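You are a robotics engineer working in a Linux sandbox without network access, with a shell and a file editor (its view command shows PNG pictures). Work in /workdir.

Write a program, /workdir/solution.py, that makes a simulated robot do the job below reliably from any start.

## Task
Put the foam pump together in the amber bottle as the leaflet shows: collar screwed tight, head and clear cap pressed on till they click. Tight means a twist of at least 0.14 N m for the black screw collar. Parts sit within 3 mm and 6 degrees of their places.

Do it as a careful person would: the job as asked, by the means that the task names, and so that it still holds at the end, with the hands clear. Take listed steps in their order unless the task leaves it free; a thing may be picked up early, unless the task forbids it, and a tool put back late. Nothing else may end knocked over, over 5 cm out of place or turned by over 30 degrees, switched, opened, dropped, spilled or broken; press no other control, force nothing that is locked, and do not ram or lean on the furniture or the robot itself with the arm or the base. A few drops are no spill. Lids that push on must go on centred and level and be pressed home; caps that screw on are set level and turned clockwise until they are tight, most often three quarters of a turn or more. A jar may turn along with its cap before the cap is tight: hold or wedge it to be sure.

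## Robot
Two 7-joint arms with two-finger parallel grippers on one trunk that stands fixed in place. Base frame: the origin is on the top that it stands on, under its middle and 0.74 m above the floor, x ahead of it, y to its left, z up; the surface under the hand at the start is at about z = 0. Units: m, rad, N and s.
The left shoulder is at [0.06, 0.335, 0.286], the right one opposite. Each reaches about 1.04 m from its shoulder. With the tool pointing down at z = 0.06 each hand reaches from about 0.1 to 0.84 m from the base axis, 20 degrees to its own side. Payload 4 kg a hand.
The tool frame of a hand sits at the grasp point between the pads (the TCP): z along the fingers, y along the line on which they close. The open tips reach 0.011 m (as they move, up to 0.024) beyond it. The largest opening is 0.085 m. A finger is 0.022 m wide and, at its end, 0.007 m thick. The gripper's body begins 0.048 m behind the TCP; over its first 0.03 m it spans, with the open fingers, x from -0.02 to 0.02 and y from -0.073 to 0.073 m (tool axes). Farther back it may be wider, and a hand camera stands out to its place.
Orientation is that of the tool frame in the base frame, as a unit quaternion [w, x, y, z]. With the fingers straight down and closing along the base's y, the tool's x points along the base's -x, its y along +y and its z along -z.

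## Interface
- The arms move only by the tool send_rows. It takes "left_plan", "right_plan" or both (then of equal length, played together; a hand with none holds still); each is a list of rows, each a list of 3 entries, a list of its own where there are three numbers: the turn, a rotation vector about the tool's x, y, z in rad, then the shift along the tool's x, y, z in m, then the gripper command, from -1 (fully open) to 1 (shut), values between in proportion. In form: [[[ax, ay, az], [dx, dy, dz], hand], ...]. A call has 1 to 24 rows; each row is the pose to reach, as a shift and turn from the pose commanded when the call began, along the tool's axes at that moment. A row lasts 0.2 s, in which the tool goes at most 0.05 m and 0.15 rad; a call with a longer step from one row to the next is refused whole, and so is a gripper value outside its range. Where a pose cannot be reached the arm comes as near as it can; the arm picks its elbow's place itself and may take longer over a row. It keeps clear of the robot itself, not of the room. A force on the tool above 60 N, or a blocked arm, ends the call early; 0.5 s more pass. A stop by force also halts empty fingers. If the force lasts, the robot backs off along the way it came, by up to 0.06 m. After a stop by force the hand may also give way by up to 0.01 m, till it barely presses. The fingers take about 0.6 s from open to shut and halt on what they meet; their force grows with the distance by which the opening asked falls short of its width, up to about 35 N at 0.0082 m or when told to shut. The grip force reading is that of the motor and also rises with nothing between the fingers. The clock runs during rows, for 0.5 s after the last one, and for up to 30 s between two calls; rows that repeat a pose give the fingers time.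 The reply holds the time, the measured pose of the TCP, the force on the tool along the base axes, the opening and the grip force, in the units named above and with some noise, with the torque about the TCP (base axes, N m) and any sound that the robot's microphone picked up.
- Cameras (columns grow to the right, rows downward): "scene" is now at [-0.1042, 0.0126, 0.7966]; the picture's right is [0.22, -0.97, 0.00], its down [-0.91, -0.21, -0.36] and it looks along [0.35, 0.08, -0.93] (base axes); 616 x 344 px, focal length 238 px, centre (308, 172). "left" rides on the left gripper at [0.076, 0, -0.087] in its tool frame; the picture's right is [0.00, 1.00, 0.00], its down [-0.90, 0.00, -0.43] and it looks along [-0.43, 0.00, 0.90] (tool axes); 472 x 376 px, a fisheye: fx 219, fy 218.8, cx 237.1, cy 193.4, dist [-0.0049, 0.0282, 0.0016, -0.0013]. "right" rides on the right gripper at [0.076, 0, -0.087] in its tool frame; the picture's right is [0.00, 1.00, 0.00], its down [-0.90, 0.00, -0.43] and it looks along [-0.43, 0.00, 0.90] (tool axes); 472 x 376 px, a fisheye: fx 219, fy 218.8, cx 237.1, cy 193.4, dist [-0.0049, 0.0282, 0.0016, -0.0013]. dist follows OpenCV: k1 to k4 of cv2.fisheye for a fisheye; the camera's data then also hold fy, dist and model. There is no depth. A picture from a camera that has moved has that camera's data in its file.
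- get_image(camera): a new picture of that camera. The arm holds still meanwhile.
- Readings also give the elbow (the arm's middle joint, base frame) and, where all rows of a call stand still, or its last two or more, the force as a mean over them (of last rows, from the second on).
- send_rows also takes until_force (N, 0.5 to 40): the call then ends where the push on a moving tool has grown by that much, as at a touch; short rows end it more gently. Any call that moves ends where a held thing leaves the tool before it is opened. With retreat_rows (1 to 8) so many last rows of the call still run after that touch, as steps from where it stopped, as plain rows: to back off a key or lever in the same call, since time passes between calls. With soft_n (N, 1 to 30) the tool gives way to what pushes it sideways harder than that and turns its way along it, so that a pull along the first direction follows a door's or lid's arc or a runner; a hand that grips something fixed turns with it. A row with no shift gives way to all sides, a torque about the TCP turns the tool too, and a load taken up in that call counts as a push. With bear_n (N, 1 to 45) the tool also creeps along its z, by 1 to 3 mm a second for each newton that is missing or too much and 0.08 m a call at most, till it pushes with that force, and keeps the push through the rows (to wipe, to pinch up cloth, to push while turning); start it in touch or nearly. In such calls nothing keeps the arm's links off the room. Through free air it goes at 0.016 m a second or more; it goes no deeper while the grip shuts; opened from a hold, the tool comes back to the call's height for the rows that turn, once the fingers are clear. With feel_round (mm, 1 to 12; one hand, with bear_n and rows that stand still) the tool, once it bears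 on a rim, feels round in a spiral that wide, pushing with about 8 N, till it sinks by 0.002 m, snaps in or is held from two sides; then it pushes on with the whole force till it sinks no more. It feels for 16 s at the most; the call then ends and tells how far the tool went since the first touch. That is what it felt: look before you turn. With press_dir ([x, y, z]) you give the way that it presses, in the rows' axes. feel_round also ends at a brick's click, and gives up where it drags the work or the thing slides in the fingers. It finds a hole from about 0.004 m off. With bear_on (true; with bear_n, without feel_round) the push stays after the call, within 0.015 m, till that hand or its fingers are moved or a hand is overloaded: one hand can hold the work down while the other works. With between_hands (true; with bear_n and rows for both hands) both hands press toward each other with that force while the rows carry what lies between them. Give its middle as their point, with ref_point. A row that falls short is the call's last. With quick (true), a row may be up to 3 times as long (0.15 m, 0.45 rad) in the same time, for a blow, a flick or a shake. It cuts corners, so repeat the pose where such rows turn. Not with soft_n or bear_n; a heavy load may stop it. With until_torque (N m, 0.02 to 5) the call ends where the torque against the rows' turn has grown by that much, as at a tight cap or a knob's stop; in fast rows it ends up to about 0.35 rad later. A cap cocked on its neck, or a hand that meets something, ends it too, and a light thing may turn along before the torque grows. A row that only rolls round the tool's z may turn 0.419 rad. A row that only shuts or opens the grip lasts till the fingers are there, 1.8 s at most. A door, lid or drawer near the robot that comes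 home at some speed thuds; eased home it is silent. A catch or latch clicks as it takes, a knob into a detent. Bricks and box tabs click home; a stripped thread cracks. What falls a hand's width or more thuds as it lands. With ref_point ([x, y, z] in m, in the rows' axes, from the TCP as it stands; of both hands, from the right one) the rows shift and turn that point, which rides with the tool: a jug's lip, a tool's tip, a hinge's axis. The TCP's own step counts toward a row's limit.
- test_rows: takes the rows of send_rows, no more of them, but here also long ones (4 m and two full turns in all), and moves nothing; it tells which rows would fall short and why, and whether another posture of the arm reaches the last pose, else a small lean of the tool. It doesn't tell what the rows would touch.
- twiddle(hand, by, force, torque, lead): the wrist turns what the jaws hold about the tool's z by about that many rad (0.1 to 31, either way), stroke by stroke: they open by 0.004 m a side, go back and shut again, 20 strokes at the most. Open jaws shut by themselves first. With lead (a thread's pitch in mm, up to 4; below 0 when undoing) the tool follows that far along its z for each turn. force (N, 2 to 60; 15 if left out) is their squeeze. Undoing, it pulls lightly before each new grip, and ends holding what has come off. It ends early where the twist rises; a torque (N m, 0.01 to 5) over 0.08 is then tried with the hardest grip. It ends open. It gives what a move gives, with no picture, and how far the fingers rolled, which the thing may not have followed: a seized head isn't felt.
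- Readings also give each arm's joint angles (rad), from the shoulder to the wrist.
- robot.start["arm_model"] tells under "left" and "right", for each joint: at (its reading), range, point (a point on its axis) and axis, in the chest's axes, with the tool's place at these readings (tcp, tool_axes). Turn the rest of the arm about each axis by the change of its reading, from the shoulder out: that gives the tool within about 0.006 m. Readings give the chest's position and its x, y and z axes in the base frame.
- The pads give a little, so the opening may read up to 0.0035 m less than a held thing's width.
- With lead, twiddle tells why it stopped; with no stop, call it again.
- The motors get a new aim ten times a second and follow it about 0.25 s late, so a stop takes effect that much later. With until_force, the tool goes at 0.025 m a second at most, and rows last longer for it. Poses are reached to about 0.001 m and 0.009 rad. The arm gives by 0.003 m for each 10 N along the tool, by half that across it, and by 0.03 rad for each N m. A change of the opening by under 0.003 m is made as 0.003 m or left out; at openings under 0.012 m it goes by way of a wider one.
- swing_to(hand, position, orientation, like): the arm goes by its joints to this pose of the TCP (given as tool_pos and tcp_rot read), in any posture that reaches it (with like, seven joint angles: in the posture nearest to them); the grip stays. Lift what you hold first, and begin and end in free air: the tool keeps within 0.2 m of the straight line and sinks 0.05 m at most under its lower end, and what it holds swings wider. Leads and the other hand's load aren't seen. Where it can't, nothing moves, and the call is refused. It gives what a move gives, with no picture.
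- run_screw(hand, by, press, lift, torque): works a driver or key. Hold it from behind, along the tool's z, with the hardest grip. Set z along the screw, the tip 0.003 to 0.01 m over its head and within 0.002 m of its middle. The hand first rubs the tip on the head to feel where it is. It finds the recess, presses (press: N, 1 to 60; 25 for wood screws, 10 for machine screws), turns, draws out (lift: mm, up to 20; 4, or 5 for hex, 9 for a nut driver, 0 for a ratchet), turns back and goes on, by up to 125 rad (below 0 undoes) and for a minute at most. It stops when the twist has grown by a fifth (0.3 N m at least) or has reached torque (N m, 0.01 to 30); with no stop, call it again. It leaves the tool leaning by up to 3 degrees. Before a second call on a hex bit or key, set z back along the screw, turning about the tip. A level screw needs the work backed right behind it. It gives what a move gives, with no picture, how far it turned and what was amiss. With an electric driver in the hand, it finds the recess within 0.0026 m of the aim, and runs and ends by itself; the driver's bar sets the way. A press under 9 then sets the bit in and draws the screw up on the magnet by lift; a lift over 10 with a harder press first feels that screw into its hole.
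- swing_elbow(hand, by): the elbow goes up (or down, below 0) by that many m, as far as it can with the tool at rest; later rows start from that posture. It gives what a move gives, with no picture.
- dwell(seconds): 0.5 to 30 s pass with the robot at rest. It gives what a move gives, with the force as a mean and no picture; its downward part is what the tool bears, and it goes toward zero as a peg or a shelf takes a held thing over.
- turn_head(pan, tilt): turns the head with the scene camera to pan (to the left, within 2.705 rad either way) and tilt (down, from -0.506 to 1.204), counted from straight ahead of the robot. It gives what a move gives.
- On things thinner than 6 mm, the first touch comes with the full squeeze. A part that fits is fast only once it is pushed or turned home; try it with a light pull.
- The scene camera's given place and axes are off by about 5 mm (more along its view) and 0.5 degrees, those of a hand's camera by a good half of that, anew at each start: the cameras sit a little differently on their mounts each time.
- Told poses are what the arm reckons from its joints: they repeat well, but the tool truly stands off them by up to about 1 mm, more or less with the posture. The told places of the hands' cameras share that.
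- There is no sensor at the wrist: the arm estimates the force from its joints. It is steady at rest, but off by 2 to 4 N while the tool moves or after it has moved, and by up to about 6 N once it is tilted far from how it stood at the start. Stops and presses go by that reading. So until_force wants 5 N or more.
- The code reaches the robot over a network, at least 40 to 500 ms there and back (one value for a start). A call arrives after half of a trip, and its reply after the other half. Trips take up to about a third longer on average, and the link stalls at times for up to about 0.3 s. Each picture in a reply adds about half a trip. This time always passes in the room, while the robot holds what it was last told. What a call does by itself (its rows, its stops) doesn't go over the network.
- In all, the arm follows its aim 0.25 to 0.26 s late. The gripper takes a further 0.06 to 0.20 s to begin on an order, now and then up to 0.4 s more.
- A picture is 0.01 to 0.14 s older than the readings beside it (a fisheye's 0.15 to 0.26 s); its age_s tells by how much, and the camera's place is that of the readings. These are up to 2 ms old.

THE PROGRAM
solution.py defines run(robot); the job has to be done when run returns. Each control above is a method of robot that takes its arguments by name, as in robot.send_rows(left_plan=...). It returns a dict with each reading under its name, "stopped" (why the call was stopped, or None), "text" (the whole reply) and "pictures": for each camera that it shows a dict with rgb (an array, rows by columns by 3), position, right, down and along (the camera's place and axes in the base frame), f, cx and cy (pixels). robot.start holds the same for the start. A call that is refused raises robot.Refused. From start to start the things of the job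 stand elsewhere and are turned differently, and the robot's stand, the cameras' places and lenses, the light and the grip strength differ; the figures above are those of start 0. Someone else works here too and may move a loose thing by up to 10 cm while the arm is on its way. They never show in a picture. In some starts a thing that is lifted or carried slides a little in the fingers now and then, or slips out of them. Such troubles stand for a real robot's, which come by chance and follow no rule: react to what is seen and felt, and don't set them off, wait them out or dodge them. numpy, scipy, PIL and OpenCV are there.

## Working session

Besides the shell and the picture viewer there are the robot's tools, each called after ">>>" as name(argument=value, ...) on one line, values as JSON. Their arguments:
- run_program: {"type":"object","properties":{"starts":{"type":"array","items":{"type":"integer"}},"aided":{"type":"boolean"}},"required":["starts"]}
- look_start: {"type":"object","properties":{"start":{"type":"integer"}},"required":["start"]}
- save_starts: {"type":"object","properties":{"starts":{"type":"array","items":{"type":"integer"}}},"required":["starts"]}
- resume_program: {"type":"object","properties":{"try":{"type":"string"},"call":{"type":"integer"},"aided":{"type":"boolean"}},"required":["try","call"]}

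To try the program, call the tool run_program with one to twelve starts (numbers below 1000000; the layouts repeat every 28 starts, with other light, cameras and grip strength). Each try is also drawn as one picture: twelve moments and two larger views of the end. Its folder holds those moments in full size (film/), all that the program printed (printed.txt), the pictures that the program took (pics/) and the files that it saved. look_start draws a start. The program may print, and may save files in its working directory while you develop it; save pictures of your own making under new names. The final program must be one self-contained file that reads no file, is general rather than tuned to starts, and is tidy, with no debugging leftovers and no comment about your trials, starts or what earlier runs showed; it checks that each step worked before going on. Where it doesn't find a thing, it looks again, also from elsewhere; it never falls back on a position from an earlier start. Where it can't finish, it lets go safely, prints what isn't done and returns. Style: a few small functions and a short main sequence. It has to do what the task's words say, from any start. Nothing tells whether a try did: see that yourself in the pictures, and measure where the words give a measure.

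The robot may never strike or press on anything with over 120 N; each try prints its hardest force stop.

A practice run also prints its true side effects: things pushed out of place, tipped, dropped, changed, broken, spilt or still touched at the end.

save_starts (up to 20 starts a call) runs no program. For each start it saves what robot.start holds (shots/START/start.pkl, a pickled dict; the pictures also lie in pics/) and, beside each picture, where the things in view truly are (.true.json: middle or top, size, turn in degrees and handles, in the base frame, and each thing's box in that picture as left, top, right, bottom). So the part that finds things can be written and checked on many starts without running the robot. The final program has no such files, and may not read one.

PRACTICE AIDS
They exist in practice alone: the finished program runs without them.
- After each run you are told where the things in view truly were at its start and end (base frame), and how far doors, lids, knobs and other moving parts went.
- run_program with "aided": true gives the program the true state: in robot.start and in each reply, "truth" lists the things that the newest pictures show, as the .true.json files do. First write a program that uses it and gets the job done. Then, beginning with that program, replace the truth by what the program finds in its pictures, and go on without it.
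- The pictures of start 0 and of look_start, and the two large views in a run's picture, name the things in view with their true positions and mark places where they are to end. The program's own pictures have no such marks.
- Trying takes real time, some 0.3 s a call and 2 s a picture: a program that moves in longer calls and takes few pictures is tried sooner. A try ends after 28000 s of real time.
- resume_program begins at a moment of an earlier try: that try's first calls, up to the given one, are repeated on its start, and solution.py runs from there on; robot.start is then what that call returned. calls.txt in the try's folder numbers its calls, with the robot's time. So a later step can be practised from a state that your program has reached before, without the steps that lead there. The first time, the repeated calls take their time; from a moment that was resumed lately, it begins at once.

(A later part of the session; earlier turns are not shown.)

```bash
cd /workdir && cat src/e_plan.py src/f_bench.py
```

```text
# ---------------------------------------------------------------- planning grasps

@dataclass
class Grasp:
    tool: np.ndarray          # the tool's pose in the part's frame
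    band: Band
    opening: float
    cost: float


def holds(band, tilt):
    """Tool poses at this tilt from a part's axis that hold the band, and what each lacks of a perfect hold."""
    heights = [band.low + 0.0102] if band is WALL else np.arange(band.low - 0.006, band.high + 0.008, 0.002)
    backs = np.arange(0, 0.011, 0.002) * np.sign(np.sin(tilt)) if abs(np.sin(tilt)) > 0.1 else [0]
    tools = pose([(-back, 0.0146 * (band is WALL), height) for back in backs for height in heights])
    tools = tools @ turn(Y, -tilt) @ TOOL_DOWN @ pose([0, 0, 0.01 - tip_reach(band.width)])
    x, _, z = np.moveaxis(carry(inv(tools), np.outer(np.linspace(band.low, band.high, 15), Z)), -1, 0)
    behind = tip_reach(band.width) - z
    inside = np.min([0.011 - np.abs(x), behind, 0.037 - behind], 0)
    depth, length = inside.max(-1), (inside > 0).mean(-1) * (band.high - band.low)
    lack = 2 * np.maximum(0, 1 - depth / 0.008) + np.maximum(0, 1 - length / 0.014) + np.maximum(0, 3 - length / 0.002)
    good = (depth > 0.0025) & (length > min(0.005, 0.8 * (band.high - band.low)))
    return tools[good], lack[good]


def release_height(part, width, tools, below, room=1.5 * MM):
    """How far above its seat the part has to be let go for the fingers to clear what is below."""
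    hand = np.vstack([hand_points(width), hand_points(width + 0.008)])
    heights = np.r_[np.arange(0, part.drop + MM / 2, MM), np.inf]
    clear = [gap(carry(lifted(tools, part.seat + part.proud + h), hand), below) > room - 2.5 * MM * (part is SEAL) for h in heights[:-1]]
    return heights[np.argmax(clear + [np.full(np.shape(clear[0]), True)], 0)]


def approach(tool):
    return pose(0.05 * unit(Z - tool[..., :3, 2])) @ tool


def best_grasp(part, band, place, options, costs, solids):
    """The cheapest of some like tool poses, if any fits, counting also how narrowly the hand gets there."""
    own = [] if band is WALL else moved(place, part.solids)
    wider = [(frame, half) for frame, half in own if half[0] > band.width / 2 + MM or np.isfinite(half[1]) and not len(band.azimuths)]
    tools, least = place @ options, (0.3 if band.width < 0.011 else 1.2) * MM
    shut = gap(carry(tools, hand_points(band.width)), solids + wider)
    order = np.argsort(costs + 100 * np.maximum(0, 0.005 - shut) + 100 * (shut < least))[:4]
    order, found = order[shut[order] > least], []
    for play in ((0.005,) if band is WALL else (0.009, 0.006, 0.004)) if len(order) else ():
        opening = band.width + 2 * play
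        way = np.linspace(tools[order], approach(tools[order]), 5)
        room = np.minimum(gap(carry(way, hand_points(opening)), solids + own).min(0), shut[order])
        total = costs[order] + 100 * np.maximum(0, 0.005 - room) + 20 * np.maximum(0, 0.012 - room) + 40 * (0.009 - play)
        found += [Grasp(options[i], band, opening, cost) for i, cost, fits in zip(order, total, room > least) if fits]
        if room[0] > 0.005:
            break
    return sorted(found, key=lambda grasp: grasp.cost)[:1]


def grasps(part, place, solids, below=None):
    """Grasps of a part where it lies, cheapest first; with below, only such as can also put it into the bottle."""
    solids = nearby(solids + MAST + ARM_BASES, place[:3, 3], 0.3)
    kinds, found, drops = [], [], {}
    for band in part.bands:
        for tilt in [0] if band is WALL else np.radians(np.arange(-165, 181, 15)):
            tools, lack = holds(band, tilt)
            azimuths = band.azimuths if len(band.azimuths) else np.arctan2(place[2, 1], place[2, 0]) + around(24)
            for frame in band.frame @ turn(Z, azimuths) if len(tools) else []:
                up = (place @ frame @ tools[0])[2, :3]
                if up[2] < 0.01 and abs(up[1]) < 0.45:
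                    awkward = 0.8 * (1 + up[2]) + 0.25 * abs(tilt) + 1.5 * max(0, -up[0]) + 2 * abs(up[1])
                    kinds.append((band, tilt, frame @ tools, lack + awkward))
    for band, tilt, options, costs in sorted(kinds, key=lambda kind: kind[3].min()):
        found.sort(key=lambda grasp: -grasp.cost)
        while found and found[-1].cost < costs.min() + 0.3:
            yield found.pop()
        if (band, tilt) not in drops:
            drops[band, tilt] = 0 if below is None else release_height(part, band.width, options, below)
        costs = costs + 30 * drops[band, tilt]
        if costs.min() < np.inf:
            found += best_grasp(part, band, place, options[costs < np.inf], costs[costs < np.inf], solids)
    yield from sorted(found, key=lambda grasp: grasp.cost)


# ---------------------------------------------------------------- the two arms in the room

def best_of(options, count):
    """The cheapest of the first few options that exist; an option begins with its cost."""
    return min(itertools.islice(filter(None, options), count), key=lambda option: option[0], default=None)


class Bench:
    """The arms, what is known of the room and the things, and moves that keep clear of them."""

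    def __init__(self, robot):
        self.clues = {}       # where parts were when they got lost
        self.robot, self.arms = robot, [Arm(robot, side, self.clues) for side in ("left", "right")]
        self.room, self.table = list(TABLE), None
        self.places, self.parking = {}, {}
        self.fitted = {}      # the parts in the bottle, with the heights of their feet
        self.spout = 0 * X    # the way that the head's spout points, once it is on

    def other(self, arm):
        return self.arms[arm is self.arms[0]]

    def holder(self):
        return next((arm for arm in self.arms if arm.part), None)

    def whereabouts(self, thing):
        """The point of the table over which a thing was last known to be."""
        point = middle_of(thing, self.places[thing]) if thing in self.places else self.clues.get(thing, self.station(thing)[:3, 3])
        return point * [1, 1, 0]

    def station(self, part):
        return self.places[BOARD] @ pose(MM * np.array(STATIONS[part]))

    def on_bottle(self, part):
        return part in self.fitted or not self.holder() and norm(self.whereabouts(part) - self.whereabouts(BOTTLE)) < 0.035

    def cocked(self, part):
        return part in self.places and self.on_bottle(part)

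    def clicked(self):
        return any(arm.clicked for arm in self.arms)

    def stack(self):
        """The bottle and the parts put in so far, in the bottle's frame."""
        return BOTTLE.solids + SHOULDER + [solid for part, height in self.fitted.items() for solid in moved(pose(height * Z), part.solids)]

    def things(self, *without):
        shapes = {BOTTLE: self.stack(), LEAFLET: EASEL}
        return [solid for thing, place in self.places.items() if thing not in without for solid in moved(place, shapes.get(thing, thing.solids))]

    def solids(self, *without):
        return self.room + self.things(*without)

    def reach(self, arm, tools, solids, other=None):
        """Cost and posture for the first of some tool poses, such that the rest follow from it by short moves."""
        first = q = arm.chain.postures(tools[0])
        if not len(first):
            return None
        other = self.other(arm).balls_at(self.parking[self.other(arm)], OPEN) if other is None else other
        bulk, room, slack = np.array([ball for ball in hand_balls(0.05) if ball[3] > 0.02]), np.ones(len(q)), np.ones(len(q))
        for tool in tools:
            q, there = arm.chain.follow(q, tool)
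            room = np.minimum(room, np.where(there, arm.clearance(q, solids, other, bulk), -1))
            slack = np.minimum(slack, arm.chain.slack(q))
            good = (room > 0.003) & (slack > 0.04)
            first, q, room, slack = first[good], q[good], room[good], slack[good]
            if not len(q):
                return None
        travel = norm((first - arm.q) * JOINT_WEIGHTS, axis=1)
        detour = np.maximum(0, -arm.clearance((first + arm.q) / 2, solids, other, bulk))
        cost = (0.3 if arm.part else 0.12) * travel + 5 * detour + 25 * np.maximum(0, 0.04 - room) + 3 * np.maximum(0, 0.3 - slack) + 2 * np.maximum(0, 0.4 - np.abs(q[:, 5]))
        cost += 10 * np.maximum(0, 0.11 - apart(link_balls(*arm.chain.forward(q)[:2]), other))
        cost += sum(np.maximum(0, 2 - norm((first - posture) * JOINT_WEIGHTS, axis=1)) for posture in arm.shunned)
        return cost.min(), first[cost.argmin()]

    def clearance(self, arm):
        solids, other, hand = self.solids(), self.other(arm).balls(), arm.hand()
        return lambda q: arm.clearance(q, solids, other, hand)

    def low_clearance(self, arm, goal):
        """Clearance on a way that keeps a load low and well over the table, as far as the way's ends do."""
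        zone, clearance = [(self.table[0], self.table[1] - [0.15, 0.15, 0.2])], self.clearance(arm)

        def outside(q):
            return np.maximum(0, distance(arm.chain.forward(q)[0][:, :3, 3], zone))
        leeway = outside(np.array([arm.q, goal])).max() + 0.025
        return lambda q: np.minimum(clearance(q), leeway - outside(q))

    def way(self, arm, q, margins=(0.025, 0.018, 0.012, 0.008), rounds=60):
        tests = [(self.low_clearance(arm, q), 0.02)] * bool(arm.part) + [(self.clearance(arm), margin) for margin in margins]
        return next(filter(None, (route(arm.chain, arm.q, q, *test, rounds) for test in tests)), [])

    def go(self, arm, q):
        """Swing an arm to a posture by a free way, found anew where the arm leaves the planned one."""
        target = arm.chain.forward(q[None])[0][0]
        for attempt in range(4):
            if attempt:
                side = arm.chain.within(arm.q + 0.25 * random.standard_normal((40, 7)))
                all(map(arm.swing, self.way(arm, side[self.clearance(arm)(side).argmax()], rounds=10)))
            all(map(arm.swing, self.way(arm, q)))
            if np.abs(arm.tool - target).max() < 0.02:
                return
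        arm.shunned.append(q)
        raise Trouble(f"no free way for the {arm.side} arm")

    def furnish(self, table):
        """Take the room from the table's outline: an edge far from the arms' bases stands at a wall with a shelf."""
        self.table, (frame, half) = block(table, [0.8, 1.22, 1]), (table, TOP.solids[0][1])
        for axis, sign in itertools.product((0, 1), (1, -1)):
            out = sign * frame[:3, axis]
            edge, facing = frame[:3, 3] @ out + half[axis], turn(Z, np.arctan2(out[1], out[0]))
            self.room.append(block(facing @ pose([edge + 0.95, 0, 0]), [1, 6, 6]))
            if min(edge - base[:3, 3] @ out for base, _ in ARM_BASES) > 0.15:
                fixtures = block(facing @ pose([edge + 0.5, 0, 0]), [1, 6, 6]), block(facing @ pose([edge + 0.3, 0, 1.645]), [1, 6, 2])
                self.room += [solid for solid in fixtures if min(gap(arm.balls(), [solid]) for arm in self.arms) > -0.025]
        for arm in self.arms:
            for joint in (1, 2) if distance(arm.chain.points[3], self.room) < 0.08 else ():      # it can't straighten up to change sides
                (arm.chain.high if arm.q[joint] < 0 else arm.chain.low)[joint] = 0

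    def choose_parking(self, arm):
        """A roomy, compact posture above the things and away from the work, and easy to get to from the way the arm stands."""
        work, clearance = (self.places[BOARD][:3, 3] + self.places[BOTTLE][:3, 3]) / 2, self.clearance(arm)

        def merit(changes):
            q = arm.chain.within(arm.q + changes)
            tool, joints, _ = arm.chain.forward(q)
            points = np.concatenate([link_balls(tool, joints)[:, 4:, :3], tool[:, None, :3, 3]], 1)
            span, heights = norm(points[..., :2] - arm.chain.points[0][:2], axis=2).max(1), points[..., 2]
            excess = np.maximum(0, [span - 0.42, 0.38 - heights.min(1), heights.max(1) - 0.8, heights[:, -1] - 0.6]).sum(0)
            away = np.minimum(distance(points, [rod(work, work + 0.6 * Z, 0)]), 0.6)
            return away.mean(1) + away.min(1) + 10 * np.minimum(clearance(q), 0.05) - 5 * excess - 0.05 * norm(changes, axis=1)
        options = (arm.chain.within(arm.q + climb(merit, np.array([0.9, 0.5, 0.8, 0.5, 0.5, 0.5, 0.5]), 10, 450)) for _ in range(10))
        self.parking[arm] = next((q for q in options if self.way(arm, q, [0.02], 10)), arm.q)

    def parked(self, arm):
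        return np.abs(arm.q - self.parking[arm]).max() < 0.2

    def park(self, arm):
        if not self.parked(arm):
            self.go(arm, self.parking[arm])

    def send(self, arm, q):
        """Bring one arm to a posture with the other out of its way; if it hems the other in, it makes room first."""
        try:
            self.park(self.other(arm))
        except Trouble:
            self.park(arm)
            self.park(self.other(arm))
        self.go(arm, q)

    def plan_look(self, point, span, leans, arms, dislike, other=None):
        """Cost, arm and posture for a clear sight of a point; dislike puts a cost on the direction that it is seen from."""
        solids, screens = self.solids(), [solid for solid in self.things() if norm((solid[0][:3, 3] - point)[:2]) > 0.02]

        def option(arm):
            frame = turn(Z, random.uniform(0, 7)) @ turn(Y, random.uniform(*leans)) @ turn(Z, random.uniform(0, 7))
            eye = point + span * frame[:3, 2]
            tool = pose(eye) @ frame @ TOOL_DOWN @ turn(Y, 0.15) @ pose(-CAMERA_PLACE)
            hand, sight = carry(tool, arm.hand()), [rod(eye, point + 0.05 * frame[:3, 2], 0.01)]
            clear = first_hit(eye, -frame[None, :3, 2], screens + MAST + ARM_BASES)[0] > span - 0.04 and gap(hand, solids + MAST + ARM_BASES) > 0.025
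            found = clear and (other is None or min(apart(hand, other) - 0.03, gap(other, sight)) > 0) and self.reach(arm, [tool], solids, other)
            if found and gap(link_balls(*arm.chain.forward(found[1][None])[:2])[0], sight) > 0:
                return found[0] + dislike(frame[:3, 2]) + 0.5 * (not self.parked(self.other(arm))), arm, found[1]
        return best_of((option(arm) for _ in range(200) for arm in arms), 16)

    def plan_pick(self, arm, part, grasp):
        tool = self.places[part] @ grasp.tool
        return self.reach(arm, [approach(tool), tool, lifted(tool, self.lift(part))], self.solids(part))

    def lift(self, part):
        """How far a part has to rise to come free of what it stands on or in."""
        balls, heights = carry(self.places[part], balls_of(part.solids)), np.arange(0.04, 0.14, 0.01)
        free = gap(carry(pose(np.outer(heights, Z)), balls), self.solids(part)) > 0.005
        return heights[np.argmax(free)]

    def plan_put(self, arm, part, grasp, count=24):
        """Cost, posture and the part's pose at its seat."""
        solids, hand = self.solids(part, BOTTLE), hand_balls(grasp.band.width + 0.008)
        rise = self.hover_height(part)

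        def option(yaw):
            seat = lifted(self.places[BOTTLE], part.seat) @ turn(Z, yaw)
            tools = lifted(seat @ grasp.tool, np.array([rise, 0.0, 0.05]))
            found = gap(carry(tools, hand), solids + MAST + ARM_BASES).min() > 0.008 and self.reach(arm, tools, solids)
            return found and (*found, seat)
        return best_of(map(option, around(24)[np.arange(24) * 7 % 24]), count)

    def hover_height(self, part):
        """How far above its seat a part is well clear of the bottle and what sticks out of it."""
        return top_of(self.stack()) + 0.025 - part.seat

    def plan_direct(self, part):
        """Cost, arm, grasp and posture for taking a part so that it can go straight into the bottle."""
        puts = {}

        def option(grasp, arm):
            pick, key = self.plan_pick(arm, part, grasp), (arm, *np.round(grasp.tool[2, :3], 2))
            if pick and key not in puts:
                puts[key] = self.plan_put(arm, part, grasp, 3)
            return pick and puts[key] and (grasp.cost + pick[0] + puts[key][0], arm, grasp, pick[1])
        choices = grasps(part, self.places[part], self.solids(part), self.stack())
        return best_of((option(grasp, arm) for grasp in choices for arm in self.arms), 8)

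    def free_spots(self, arm, part):
        """Free places on the table, best first: roomy, near the bottle and in easy reach, above all of this arm."""
        grid = np.stack(np.meshgrid(np.arange(0.1, 0.6, 0.025), np.arange(-0.6, 0.5, 0.025), [0.012]), -1).reshape(-1, 3)
        things = self.solids(part)[1:] + MAST + ARM_BASES
        room = np.minimum(distance(grid[:, None] + np.outer([0, 0.08], Z), things).min(1), -distance(grid, [self.table]))
        spans = np.array([norm((grid - own.chain.points[0])[:, :2], axis=1) for own in (arm, self.other(arm))])
        cost = 20 * np.maximum(0, 0.11 - room) + norm(grid - self.places[BOTTLE][:3, 3], axis=1)
        cost += [10, 1] @ np.maximum(0, np.abs(spans - 0.46) - 0.17) + random.uniform(0, 0.1, len(grid))
        order = np.argsort(cost)
        return grid[order[room[order] > 0.05]][:5] * [1, 1, 0]

    def plan_set_down(self, arm, part, grasp, standing):
        """Cost, posture and the part's pose for setting it on the table, on its foot or else on its side."""
        solids = self.solids(part)
        hand = np.vstack([hand_points(grasp.band.width), hand_points(grasp.band.width + 0.012)])

        def option(spot, yaw):
            place = pose(spot) @ turn(Z, yaw) @ rest
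            tools = lifted(place @ grasp.tool, np.array([0.05, 0.001]))
            clear = gap(carry(tools, hand), solids + MAST + ARM_BASES).min() > 0.5 * MM
            found = clear and self.reach(arm, tools, solids)
            return found and (*found, place)
        rest = np.eye(4) if standing else lying(part) @ turn(Z, -np.arctan2(grasp.tool[1, 2], grasp.tool[0, 2]))
        if (rest @ grasp.tool)[2, 2] < -0.2:
            return best_of(itertools.starmap(option, itertools.product(self.free_spots(arm, part), around(12))), 6)

    def plan_shift(self, part, standing):
        """Cost, arm, grasp and posture for taking a part so that it can be set down in a better way."""
        puts = {}

        def option(grasp, arm):
            pick, key = self.plan_pick(arm, part, grasp), (arm, *np.round(grasp.tool[2], 3))
            if pick and key not in puts:
                puts[key] = self.plan_set_down(arm, part, grasp, standing)
            return pick and puts[key] and (grasp.cost + pick[0] + puts[key][0], arm, grasp, pick[1])
        choices = grasps(part, self.places[part], self.solids(part))
        return best_of((option(grasp, arm) for grasp in choices for arm in self.arms), 4)

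    def plan_above(self, arm, point, other=None, count=12):
        """Cost, arm, posture and tool pose for working straight down on a point."""
        solids = self.solids(BOTTLE)

        def option(yaw):
            tool = pose(point) @ turn(Z, yaw) @ TOOL_DOWN
            found = self.reach(arm, lifted(tool, np.array([0.04, -0.01])), solids, other)
            return found and (found[0], arm, found[1], tool)
        return best_of(map(option, around(12)[np.arange(12) * 5 % 12]), count)

    def over_bottle(self, height):
        return self.places[BOTTLE][:3, 3] + height * Z

    def roomy_shifts(self):
        """Free shifts of the bottle along the table, best first: a hand that turns over it needs room from the arms' bases."""
        shifts = np.vstack([np.zeros(3)] + [span * heading(around(16)) for span in (0.03, 0.06, 0.09)])
        spots = self.over_bottle(0.01) + shifts
        room = np.minimum(distance(np.linspace(spots[0], spots, 6), self.things(BOTTLE) + MAST).min(0), -distance(spots, [self.table]))
        order = np.argsort(5 * np.maximum(0, 0.16 - distance(spots, ARM_BASES)) + norm(shifts, axis=1))
        return shifts[order[room[order] > min(0.04, room[0] - MM)]]

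    def plan_hold(self, height, shift):
        """Cost, arm, posture, tool pose and slide for holding the bottle from the side and swinging it aside about the wrist,
        so that the other arm can work above it."""
        solids = self.solids(BOTTLE)

        def option(arm, yaw, stance):
            tool = self.places[BOTTLE] @ turn(Z, yaw) @ stance
            change = np.r_[shift, np.cross(unit(tool[:3, 2] * [1, 1, 0]), shift) / 0.28]
            slides = nudge(np.outer([0, 0.5, 1], change), self.over_bottle(0))
            way = np.array([approach(tool), *slides @ tool, approach(slides[-1] @ tool)])
            found = gap(carry(way, hand_balls(OPEN)), solids + MAST + ARM_BASES).min() > 0.004 and self.reach(arm, way[:-1], solids)
            return found and (found[0] - stance[2, 2] + 100 * abs(stance[0, 3]), arm, found[1], tool, slides[-1])

        def shared(cost, arm, q, tool, slide):
            balls = arm.balls_at(arm.chain.follow(q[None], slide @ tool)[0][0], 0.055)
            above = self.plan_above(self.other(arm), self.over_bottle(height) + shift, balls, 4)
            return above and (cost + above[0], arm, q, tool, slide)
        options = filter(None, itertools.starmap(option, itertools.product(self.arms, around(72), BOTTLE_HOLDS)))
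        return best_of(itertools.starmap(shared, sorted(options, key=lambda option: option[0])), 6)
```

```bash
cd /workdir && cat src/g_watch.py
```

```text
# ---------------------------------------------------------------- keeping track of the things

CONVINCING = {TOP: 0.3, LEAFLET: 0.3, BOARD: 0.08, BOTTLE: 0.07, HEAD: 0.06}
SURE = {BOTTLE: 60, SEAL: 100, BARREL: 80, SPRING: 22, PISTON: 60, COLLAR: 120, GAUZE: 14, HEAD: 60, CAP: 50}      # scores from close by
HOME = 0.003          # a part that shows no higher over its seat is home
PADS_IN_CAMERA = np.array([0, 0.034, 0.104])
SEATED = {SEAL: 0.28, BARREL: 0.21, SPRING: 0.25, PISTON: 0.23, COLLAR: 0.13, GAUZE: 0.15, HEAD: 0.15, CAP: 0.12}


def convincing(thing, find):
    return find.quality > CONVINCING.get(thing, 0.1)


def calibrate(arm, picture):
    """Find how the hand's camera sits on its mount from where it sees the open fingers."""
    view = View(picture, np.zeros((0, 4))).within(arm.tool)
    pads = fit([Match(PADS, view, [])], np.eye(4), [0.003, 0.003, 0.003, 0, 0, 0.004], blurs=(BLURS[0], *BLURS))
    arm.camera_error = inv(view.frame) @ inv(pads.place) @ view.frame


def picture_of(bench, camera):
    return bench.robot.get_image(camera=camera)["pictures"][camera]


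def view_of(bench, picture, arm=None, loaded=True):
    return View(picture, np.vstack([own.balls(loaded) for own in bench.arms]), arm)


def glance(bench, arm):
    return view_of(bench, picture_of(bench, arm.side), arm)


def look(bench, point, span, count, views=(), leans=(0, 0.6), arms=()):
    """Views of a point from several sides, added to those at hand; an arm that holds something does the looking itself."""
    views = list(views)

    def alike(way):
        return 5 * sum(max(0, 0.55 - norm(unit(view.eye - point) - way)) for view in views)
    for _ in range(count):
        plan = bench.plan_look(point, span, leans, arms or [arm for arm in bench.arms if arm.part] or bench.arms, alike)
        if plan:
            with suppress(Trouble):
                bench.send(*plan[1:])
                views.append(glance(bench, plan[1]))
    require(views, "no hand can get a sight of the place")
    return views


def matches_of(bench, thing, views, place, screens=[]):
    """The thing as it would show among the others, at about this place or in the open."""
    others, shape = MAST[:3] + ARM_BASES + bench.things(thing) + screens, assembly(bench) if thing is BOTTLE else thing
    return [Match(shape, view, others, nearby(others, middle_of(thing, place), 0.04 * (thing is not BOARD))) for view in views]


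def assembly(bench):
    """The bottle with what shows of the parts in it, as one thing."""
    frames = [(pose(height * Z), part) for part, height in bench.fitted.items() if part is not SPRING]
    return replace(BOTTLE, solids=BOTTLE.solids + [solid for frame, part in frames for solid in moved(frame, part.solids)],
                   holes=[hole for frame, part in frames[-1:] for hole in moved(frame, part.holes)])


def ground_of(bench):
    return moved(bench.table[0], TOP.solids) + (moved(bench.places[BOARD], BOARD.solids) if BOARD in bench.places else [])


def scan_room(bench):
    """Find the table, the leaflet, the board and roughly the bottle with the head's camera, and with more views where it takes them."""
    views = [view_of(bench, bench.robot.start["pictures"][arm.side], arm) for arm in bench.arms]
    places, others = {}, MAST[:3] + ARM_BASES
    for pans, tilt in (((-0.9, 0.9, 0), 1.2), ((-1.6, -0.45, 0.45), 1.0), ((-1.2, 1.3, 0), 0.8)):
        for pan in pans:
            bench.robot.turn_head(pan=pan, tilt=tilt)
            views.insert(0, view_of(bench, picture_of(bench, "scene")))
        for thing in (thing for thing in (TOP, LEAFLET, BOARD, BOTTLE) if thing not in places):
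            matches = [Match(thing, view, others) for view in (views if thing is LEAFLET else views[:-2])]
            ground = moved(places[TOP], TOP.solids) if TOP in places else TABLE
            find = search(matches, 0.2 * X, 0.8, ground, count=2 if thing is TOP else 5, blurs=BLURS[:2])
            if convincing(thing, find):
                places[thing] = find.place
                others = others + moved(find.place, {TOP: [], LEAFLET: EASEL}.get(thing, thing.solids))
        if len(places) == 4:
            bench.furnish(places.pop(TOP))
            bench.places = places
            return
    raise Trouble("the table, the leaflet, the board and the bottle are not all in sight")


def refit(bench, thing, views, shift=0.003):
    """Refit the board or the leaflet, either way round, and seek it anew if it is not where it was; what stands on it goes with it."""
    last = bench.places[thing]
    matches = matches_of(bench, thing, views, last)
    find = fit(matches, last, freedom(thing, shift, 3 * shift), blurs=(BLURS[0], *BLURS))
    if shift > 0.005 or not convincing(thing, find) and find.length > 300:
        start = find if convincing(thing, find) else search(matches, last[:3, 3], 0.15, TABLE)
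        find = best_finds([fit(matches, start.place @ turn(Z, yaw), freedom(thing, 0.004, 0.01)) for yaw in (0, np.pi)], 1)[0]
    if convincing(thing, find) and find.length > 300:
        for other, place in bench.places.items():
            if other is thing or distance(bench.whereabouts(other), moved(last, thing.solids)) < MM:
                bench.places[other] = find.place @ inv(last) @ place


def spot(bench, thing, views, centre, radius):
    """Seek the bottle or a part in these views, on its station and on the ground within a circle; give the find if it convinces."""
    ground, station = ground_of(bench), bench.station(thing) if thing in PARTS else pose(Z)
    matches = matches_of(bench, thing, views, station)
    find = search(matches, centre, radius, ground, count=3)
    find.place = rested(thing, find.place, ground)
    whole = sum(Match(match.thing, match.view, []).outline(find.place, 0)[1].sum() for match in matches)
    find.length = max(find.length, 0.6 * whole)      # a find that is mostly hidden proves little
    home = fit(matches, station, freedom(BOARD, 0.7 * MM, 0), blurs=BLURS[1:], rounds=3)
    find = home if home.score > 0.85 * find.score else find
    return find if convincing(thing, find) else None


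def straighten(bench, views):
    """Turn each hand's camera about the pads, which leave that open, till all views agree on the board."""
    matches, used = matches_of(bench, BOARD, views, bench.places[BOARD]), [view.arm for view in views]
    spread = np.hstack([freedom(BOARD, 0.002, 0.01)] + [np.array([0, 0, 0, 0.01, 0.01, 0.004]) * (arm in used) for arm in bench.arms])
    for blur, share in zip((*BLURS, 0.0), (1, 0.5, 0.2, 0.1)):
        board = bench.places[BOARD]
        outlines = [match.outline(board, blur) for match in matches]

        def unpack(changes):
            turns = {arm: nudge(changes[..., k:k + 6], PADS_IN_CAMERA) for arm, k in zip(bench.arms, (6, 12))}
            return nudge(changes[..., :6], board[:3, 3]) @ board, turns

        def rate(changes):
            places, turns = unpack(changes)
            return sum(match.rate(outline, view.frame @ inv(view.frame @ turns[view.arm]) @ places, blur)
                       for view, match, outline in zip(views, matches, outlines))
        bench.places[BOARD], turns = unpack(climb(rate, share * spread, rounds=10))
        for arm in bench.arms:
            arm.camera_error = arm.camera_error @ turns[arm]
        for view in views:
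            view.frame = view.frame @ turns[view.arm]


def survey(bench):
    """Find the board, the bottle and the parts from above, keeping clear of where they may stand."""
    board, known, tube, views = bench.places[BOARD], bench.room, MM * np.r_[STATIONS[BARREL][:2], 0], []
    bench.room = known + [block(board, [0.6, 0.4, 0.14])] + moved(board, [rod(side * tube, side * tube + 0.135 * Z, 0.022) for side in (1, -1)])
    for arm, x in itertools.product(bench.arms, (0.15, 0.05, -0.05, -0.15)):
        with suppress(Trouble):
            views = look(bench, (board @ [x, 0, 0.03, 1])[:3], 0.27, 1, views, arms=[arm])
    bench.room = known
    require(views, "neither hand can get a sight of the board")
    refit(bench, BOARD, views, 0.008)
    straighten(bench, views)
    refit(bench, LEAFLET, views, 0.008)
    for thing in (BOTTLE, SEAL, GAUZE, COLLAR, PISTON, BARREL, HEAD, CAP, SPRING):
        find = spot(bench, thing, views, board[:3, 3], 0.35)
        if find:
            bench.places[thing] = find.place


def hints(bench, thing):
    """Circles in which to seek a thing: where it was last seen, then wherever on the table it seems to show from farther off."""
    centre = bench.whereabouts(thing)
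    yield centre, 0.13
    grid = carry(bench.table[0], np.array(list(itertools.product((-0.27, 0, 0.27), np.linspace(-0.48, 0.48, 5), [0]))))
    for point in grid[np.argsort(norm(grid - centre, axis=1))]:
        with suppress(Trouble):
            find = spot(bench, thing, look(bench, point, 0.3, 2), point, 0.21)
            if find:
                yield middle_of(thing, find.place) * [1, 1, 0], 0.04


def locate(bench, thing):
    """Find the bottle or a part from close by; from straight above, the spring can't be told from its socket."""
    height, leans = (0.09 if thing is BOTTLE else 0.03) * Z, (0.45, 0.75) if thing is SPRING else (0, 0.6)
    for centre, radius in hints(bench, thing):
        views = []
        with suppress(Trouble):
            for _ in range(2):
                views = look(bench, centre + height, 0.2, 2, views, leans)
                refit(bench, BOARD, views)
                refit(bench, LEAFLET, views + [view_of(bench, picture_of(bench, "scene"))])
                find = spot(bench, thing, views, centre, radius)
                require(find, "it is not there")
                if find.score > SURE[thing]:
                    bench.places[thing] = find.place
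                    return
                centre = middle_of(thing, find.place) * [1, 1, 0]
    raise Trouble(f"the {thing.name} is nowhere to be seen")


def confirm(bench, thing, views, screens=[]):
    """Correct the place of a thing along the ground from fresh views, as far as they show it; it must not have gone."""
    place, doubt = bench.places[thing], 0.0004 if thing is SPRING else 0.002      # the spring's outline is too vague to go by
    find = triangulate(matches_of(bench, thing, views, place, screens), place, [doubt, doubt, 0.001 if views[1:] else 0.0004])
    if find.length > 60:
        require(convincing(thing, find), f"the {thing.name} is no longer where it was")
        line_up(views, find)
        level = (place - find.place)[2, 3]
        line_up(views, replace(find, misses=[-level * Z] * len(views)))
        bench.places[thing] = lifted(find.place, level)


def watchers(bench, arm):
    """The arms that see a part held over the bottle: the one that holds it, and the other if it can easily get to look from the side."""
    helper, point = bench.other(arm), bench.over_bottle(top_of(bench.stack()) + 0.02)
    swept = np.vstack(carry(pose(np.outer([0, 0.5, 1], -bench.hover_height(arm.part) * Z)), arm.balls())) * [1, 1, 1, 1.4]
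    for _ in range(3):
        plan = bench.plan_look(point, 0.24, (0.9, 1.4), [helper], lambda way: 2 - 2 * abs(way @ arm.tool[:3, 1]), swept)
        way = plan and bench.way(helper, plan[2], [0.025], 15)
        with suppress(Trouble):
            if way and all(map(helper.swing, way)):
                return [helper, arm]
    return [arm]


def check_hold(bench, arm, views):
    """Correct how the part sits between the fingers, and line the views up on it."""
    close = fingers(arm.width) + moved(inv(arm.tool) @ bench.places[BOTTLE], bench.stack())
    matches = [Match(arm.part, view.within(arm.tool), [], close) for view in views]
    doubt = [MM, 0.3 * MM + abs(arm.width - arm.grasp.band.width) / 2, MM]
    find = triangulate(matches, inv(arm.grasp.tool), doubt)
    slid = best_finds([fit(matches, find.place, [0.004, 0, 0.004, 0, 0.12, 0], blurs=(BLURS[1], *BLURS[1:])) for _ in range(3)], 1)[0]
    slid = triangulate(matches, slid.place, doubt)
    if slid.score > 1.5 * find.score + 10:
        find = slid
    if convincing(arm.part, find):
        arm.grasp.tool = inv(find.place)
        line_up(views, find)
    for view in views:
        view.within(inv(arm.tool))


def spot_fitted(bench, part, views):
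    """The best find of a part at the top of the stack, seated or cocked."""
    guess = lifted(bench.places[BOTTLE], bench.fitted[part])
    below = moved(bench.places[BOTTLE], bench.stack()[:-len(part.solids)])
    matches = [Match(part, view, MAST[:3] + ARM_BASES + bench.things(BOTTLE), below) for view in views]
    starts = [guess @ turn(Z, yaw) for yaw in around(8 if part is HEAD else 1)]
    finds = [fit(matches, start, [MM, MM, 0.002, 0.02, 0.02, 0.3 * (part is HEAD)], blurs=BLURS[1:]) for start in starts]
    if best_finds(finds, 1)[0].quality < 0.15:
        finds += [fit(matches, lifted(guess, rise), [0.003, 0.003, 0.004, 0.15, 0.15, 0.1], blurs=(BLURS[1], *BLURS[1:])) for rise in np.arange(0, 0.03, 0.004)]
    return best_finds(finds, 1)[0]


def spring_shows(bench, views):
    """Whether the spring's end is seen from above in the barrel, whose empty bore is far darker than its rim."""
    def brightness(view, radius, height):
        ring = carry(bench.places[BOTTLE], radius * heading(around(24)) + height * Z)
        return sample(view.hues, view.pixels(ring)[None])[..., 2].mean()
    return np.mean([brightness(view, 0.0035, 0.118) - brightness(view, 0.013, 0.128) for view in views]) > -1.25


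def inspect(bench, part):
    """How far above its seat a part sits in the bottle, seen from two sides and in doubt from two more; infinite if it does not."""
    views, leans = [], (0.05, 0.25) if part is SPRING else (0.4, 0.9)
    bench.fitted.setdefault(part, part.seat + part.proud)
    bench.places.pop(part, None)
    for _ in range(2):
        views = look(bench, bench.over_bottle(part.seat + part.height - 0.02), 0.18, 2, views, leans)
        confirm(bench, BOTTLE, views)
        find = spot_fitted(bench, part, views)
        top = (inv(bench.places[BOTTLE]) @ find.place @ [0, 0, part.height, 1])[:3] - (part.seat + part.height) * Z
        there = find.quality > SEATED[part] and top[2] > -0.005
        sits = norm(top[:2]) < 0.004 + part.sinks / 8 and top[2] < part.proud + part.catch + part.sinks + 0.004 and find.place[2, 2] > 0.98
        if part is SPRING and spring_shows(bench, views):
            return 0
        if part is not SPRING and there and sits:
            if part is HEAD:
                bench.spout = find.place[:3, 0] * [1, 1, 0]
            if part.sinks:
                bench.fitted[part] = part.seat + top[2] * (top[2] > HOME)
            return top[2]
    del bench.fitted[part]
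    bench.clues[part] = bench.over_bottle(0)
    if there:
        bench.places[part] = find.place
    return np.inf
```

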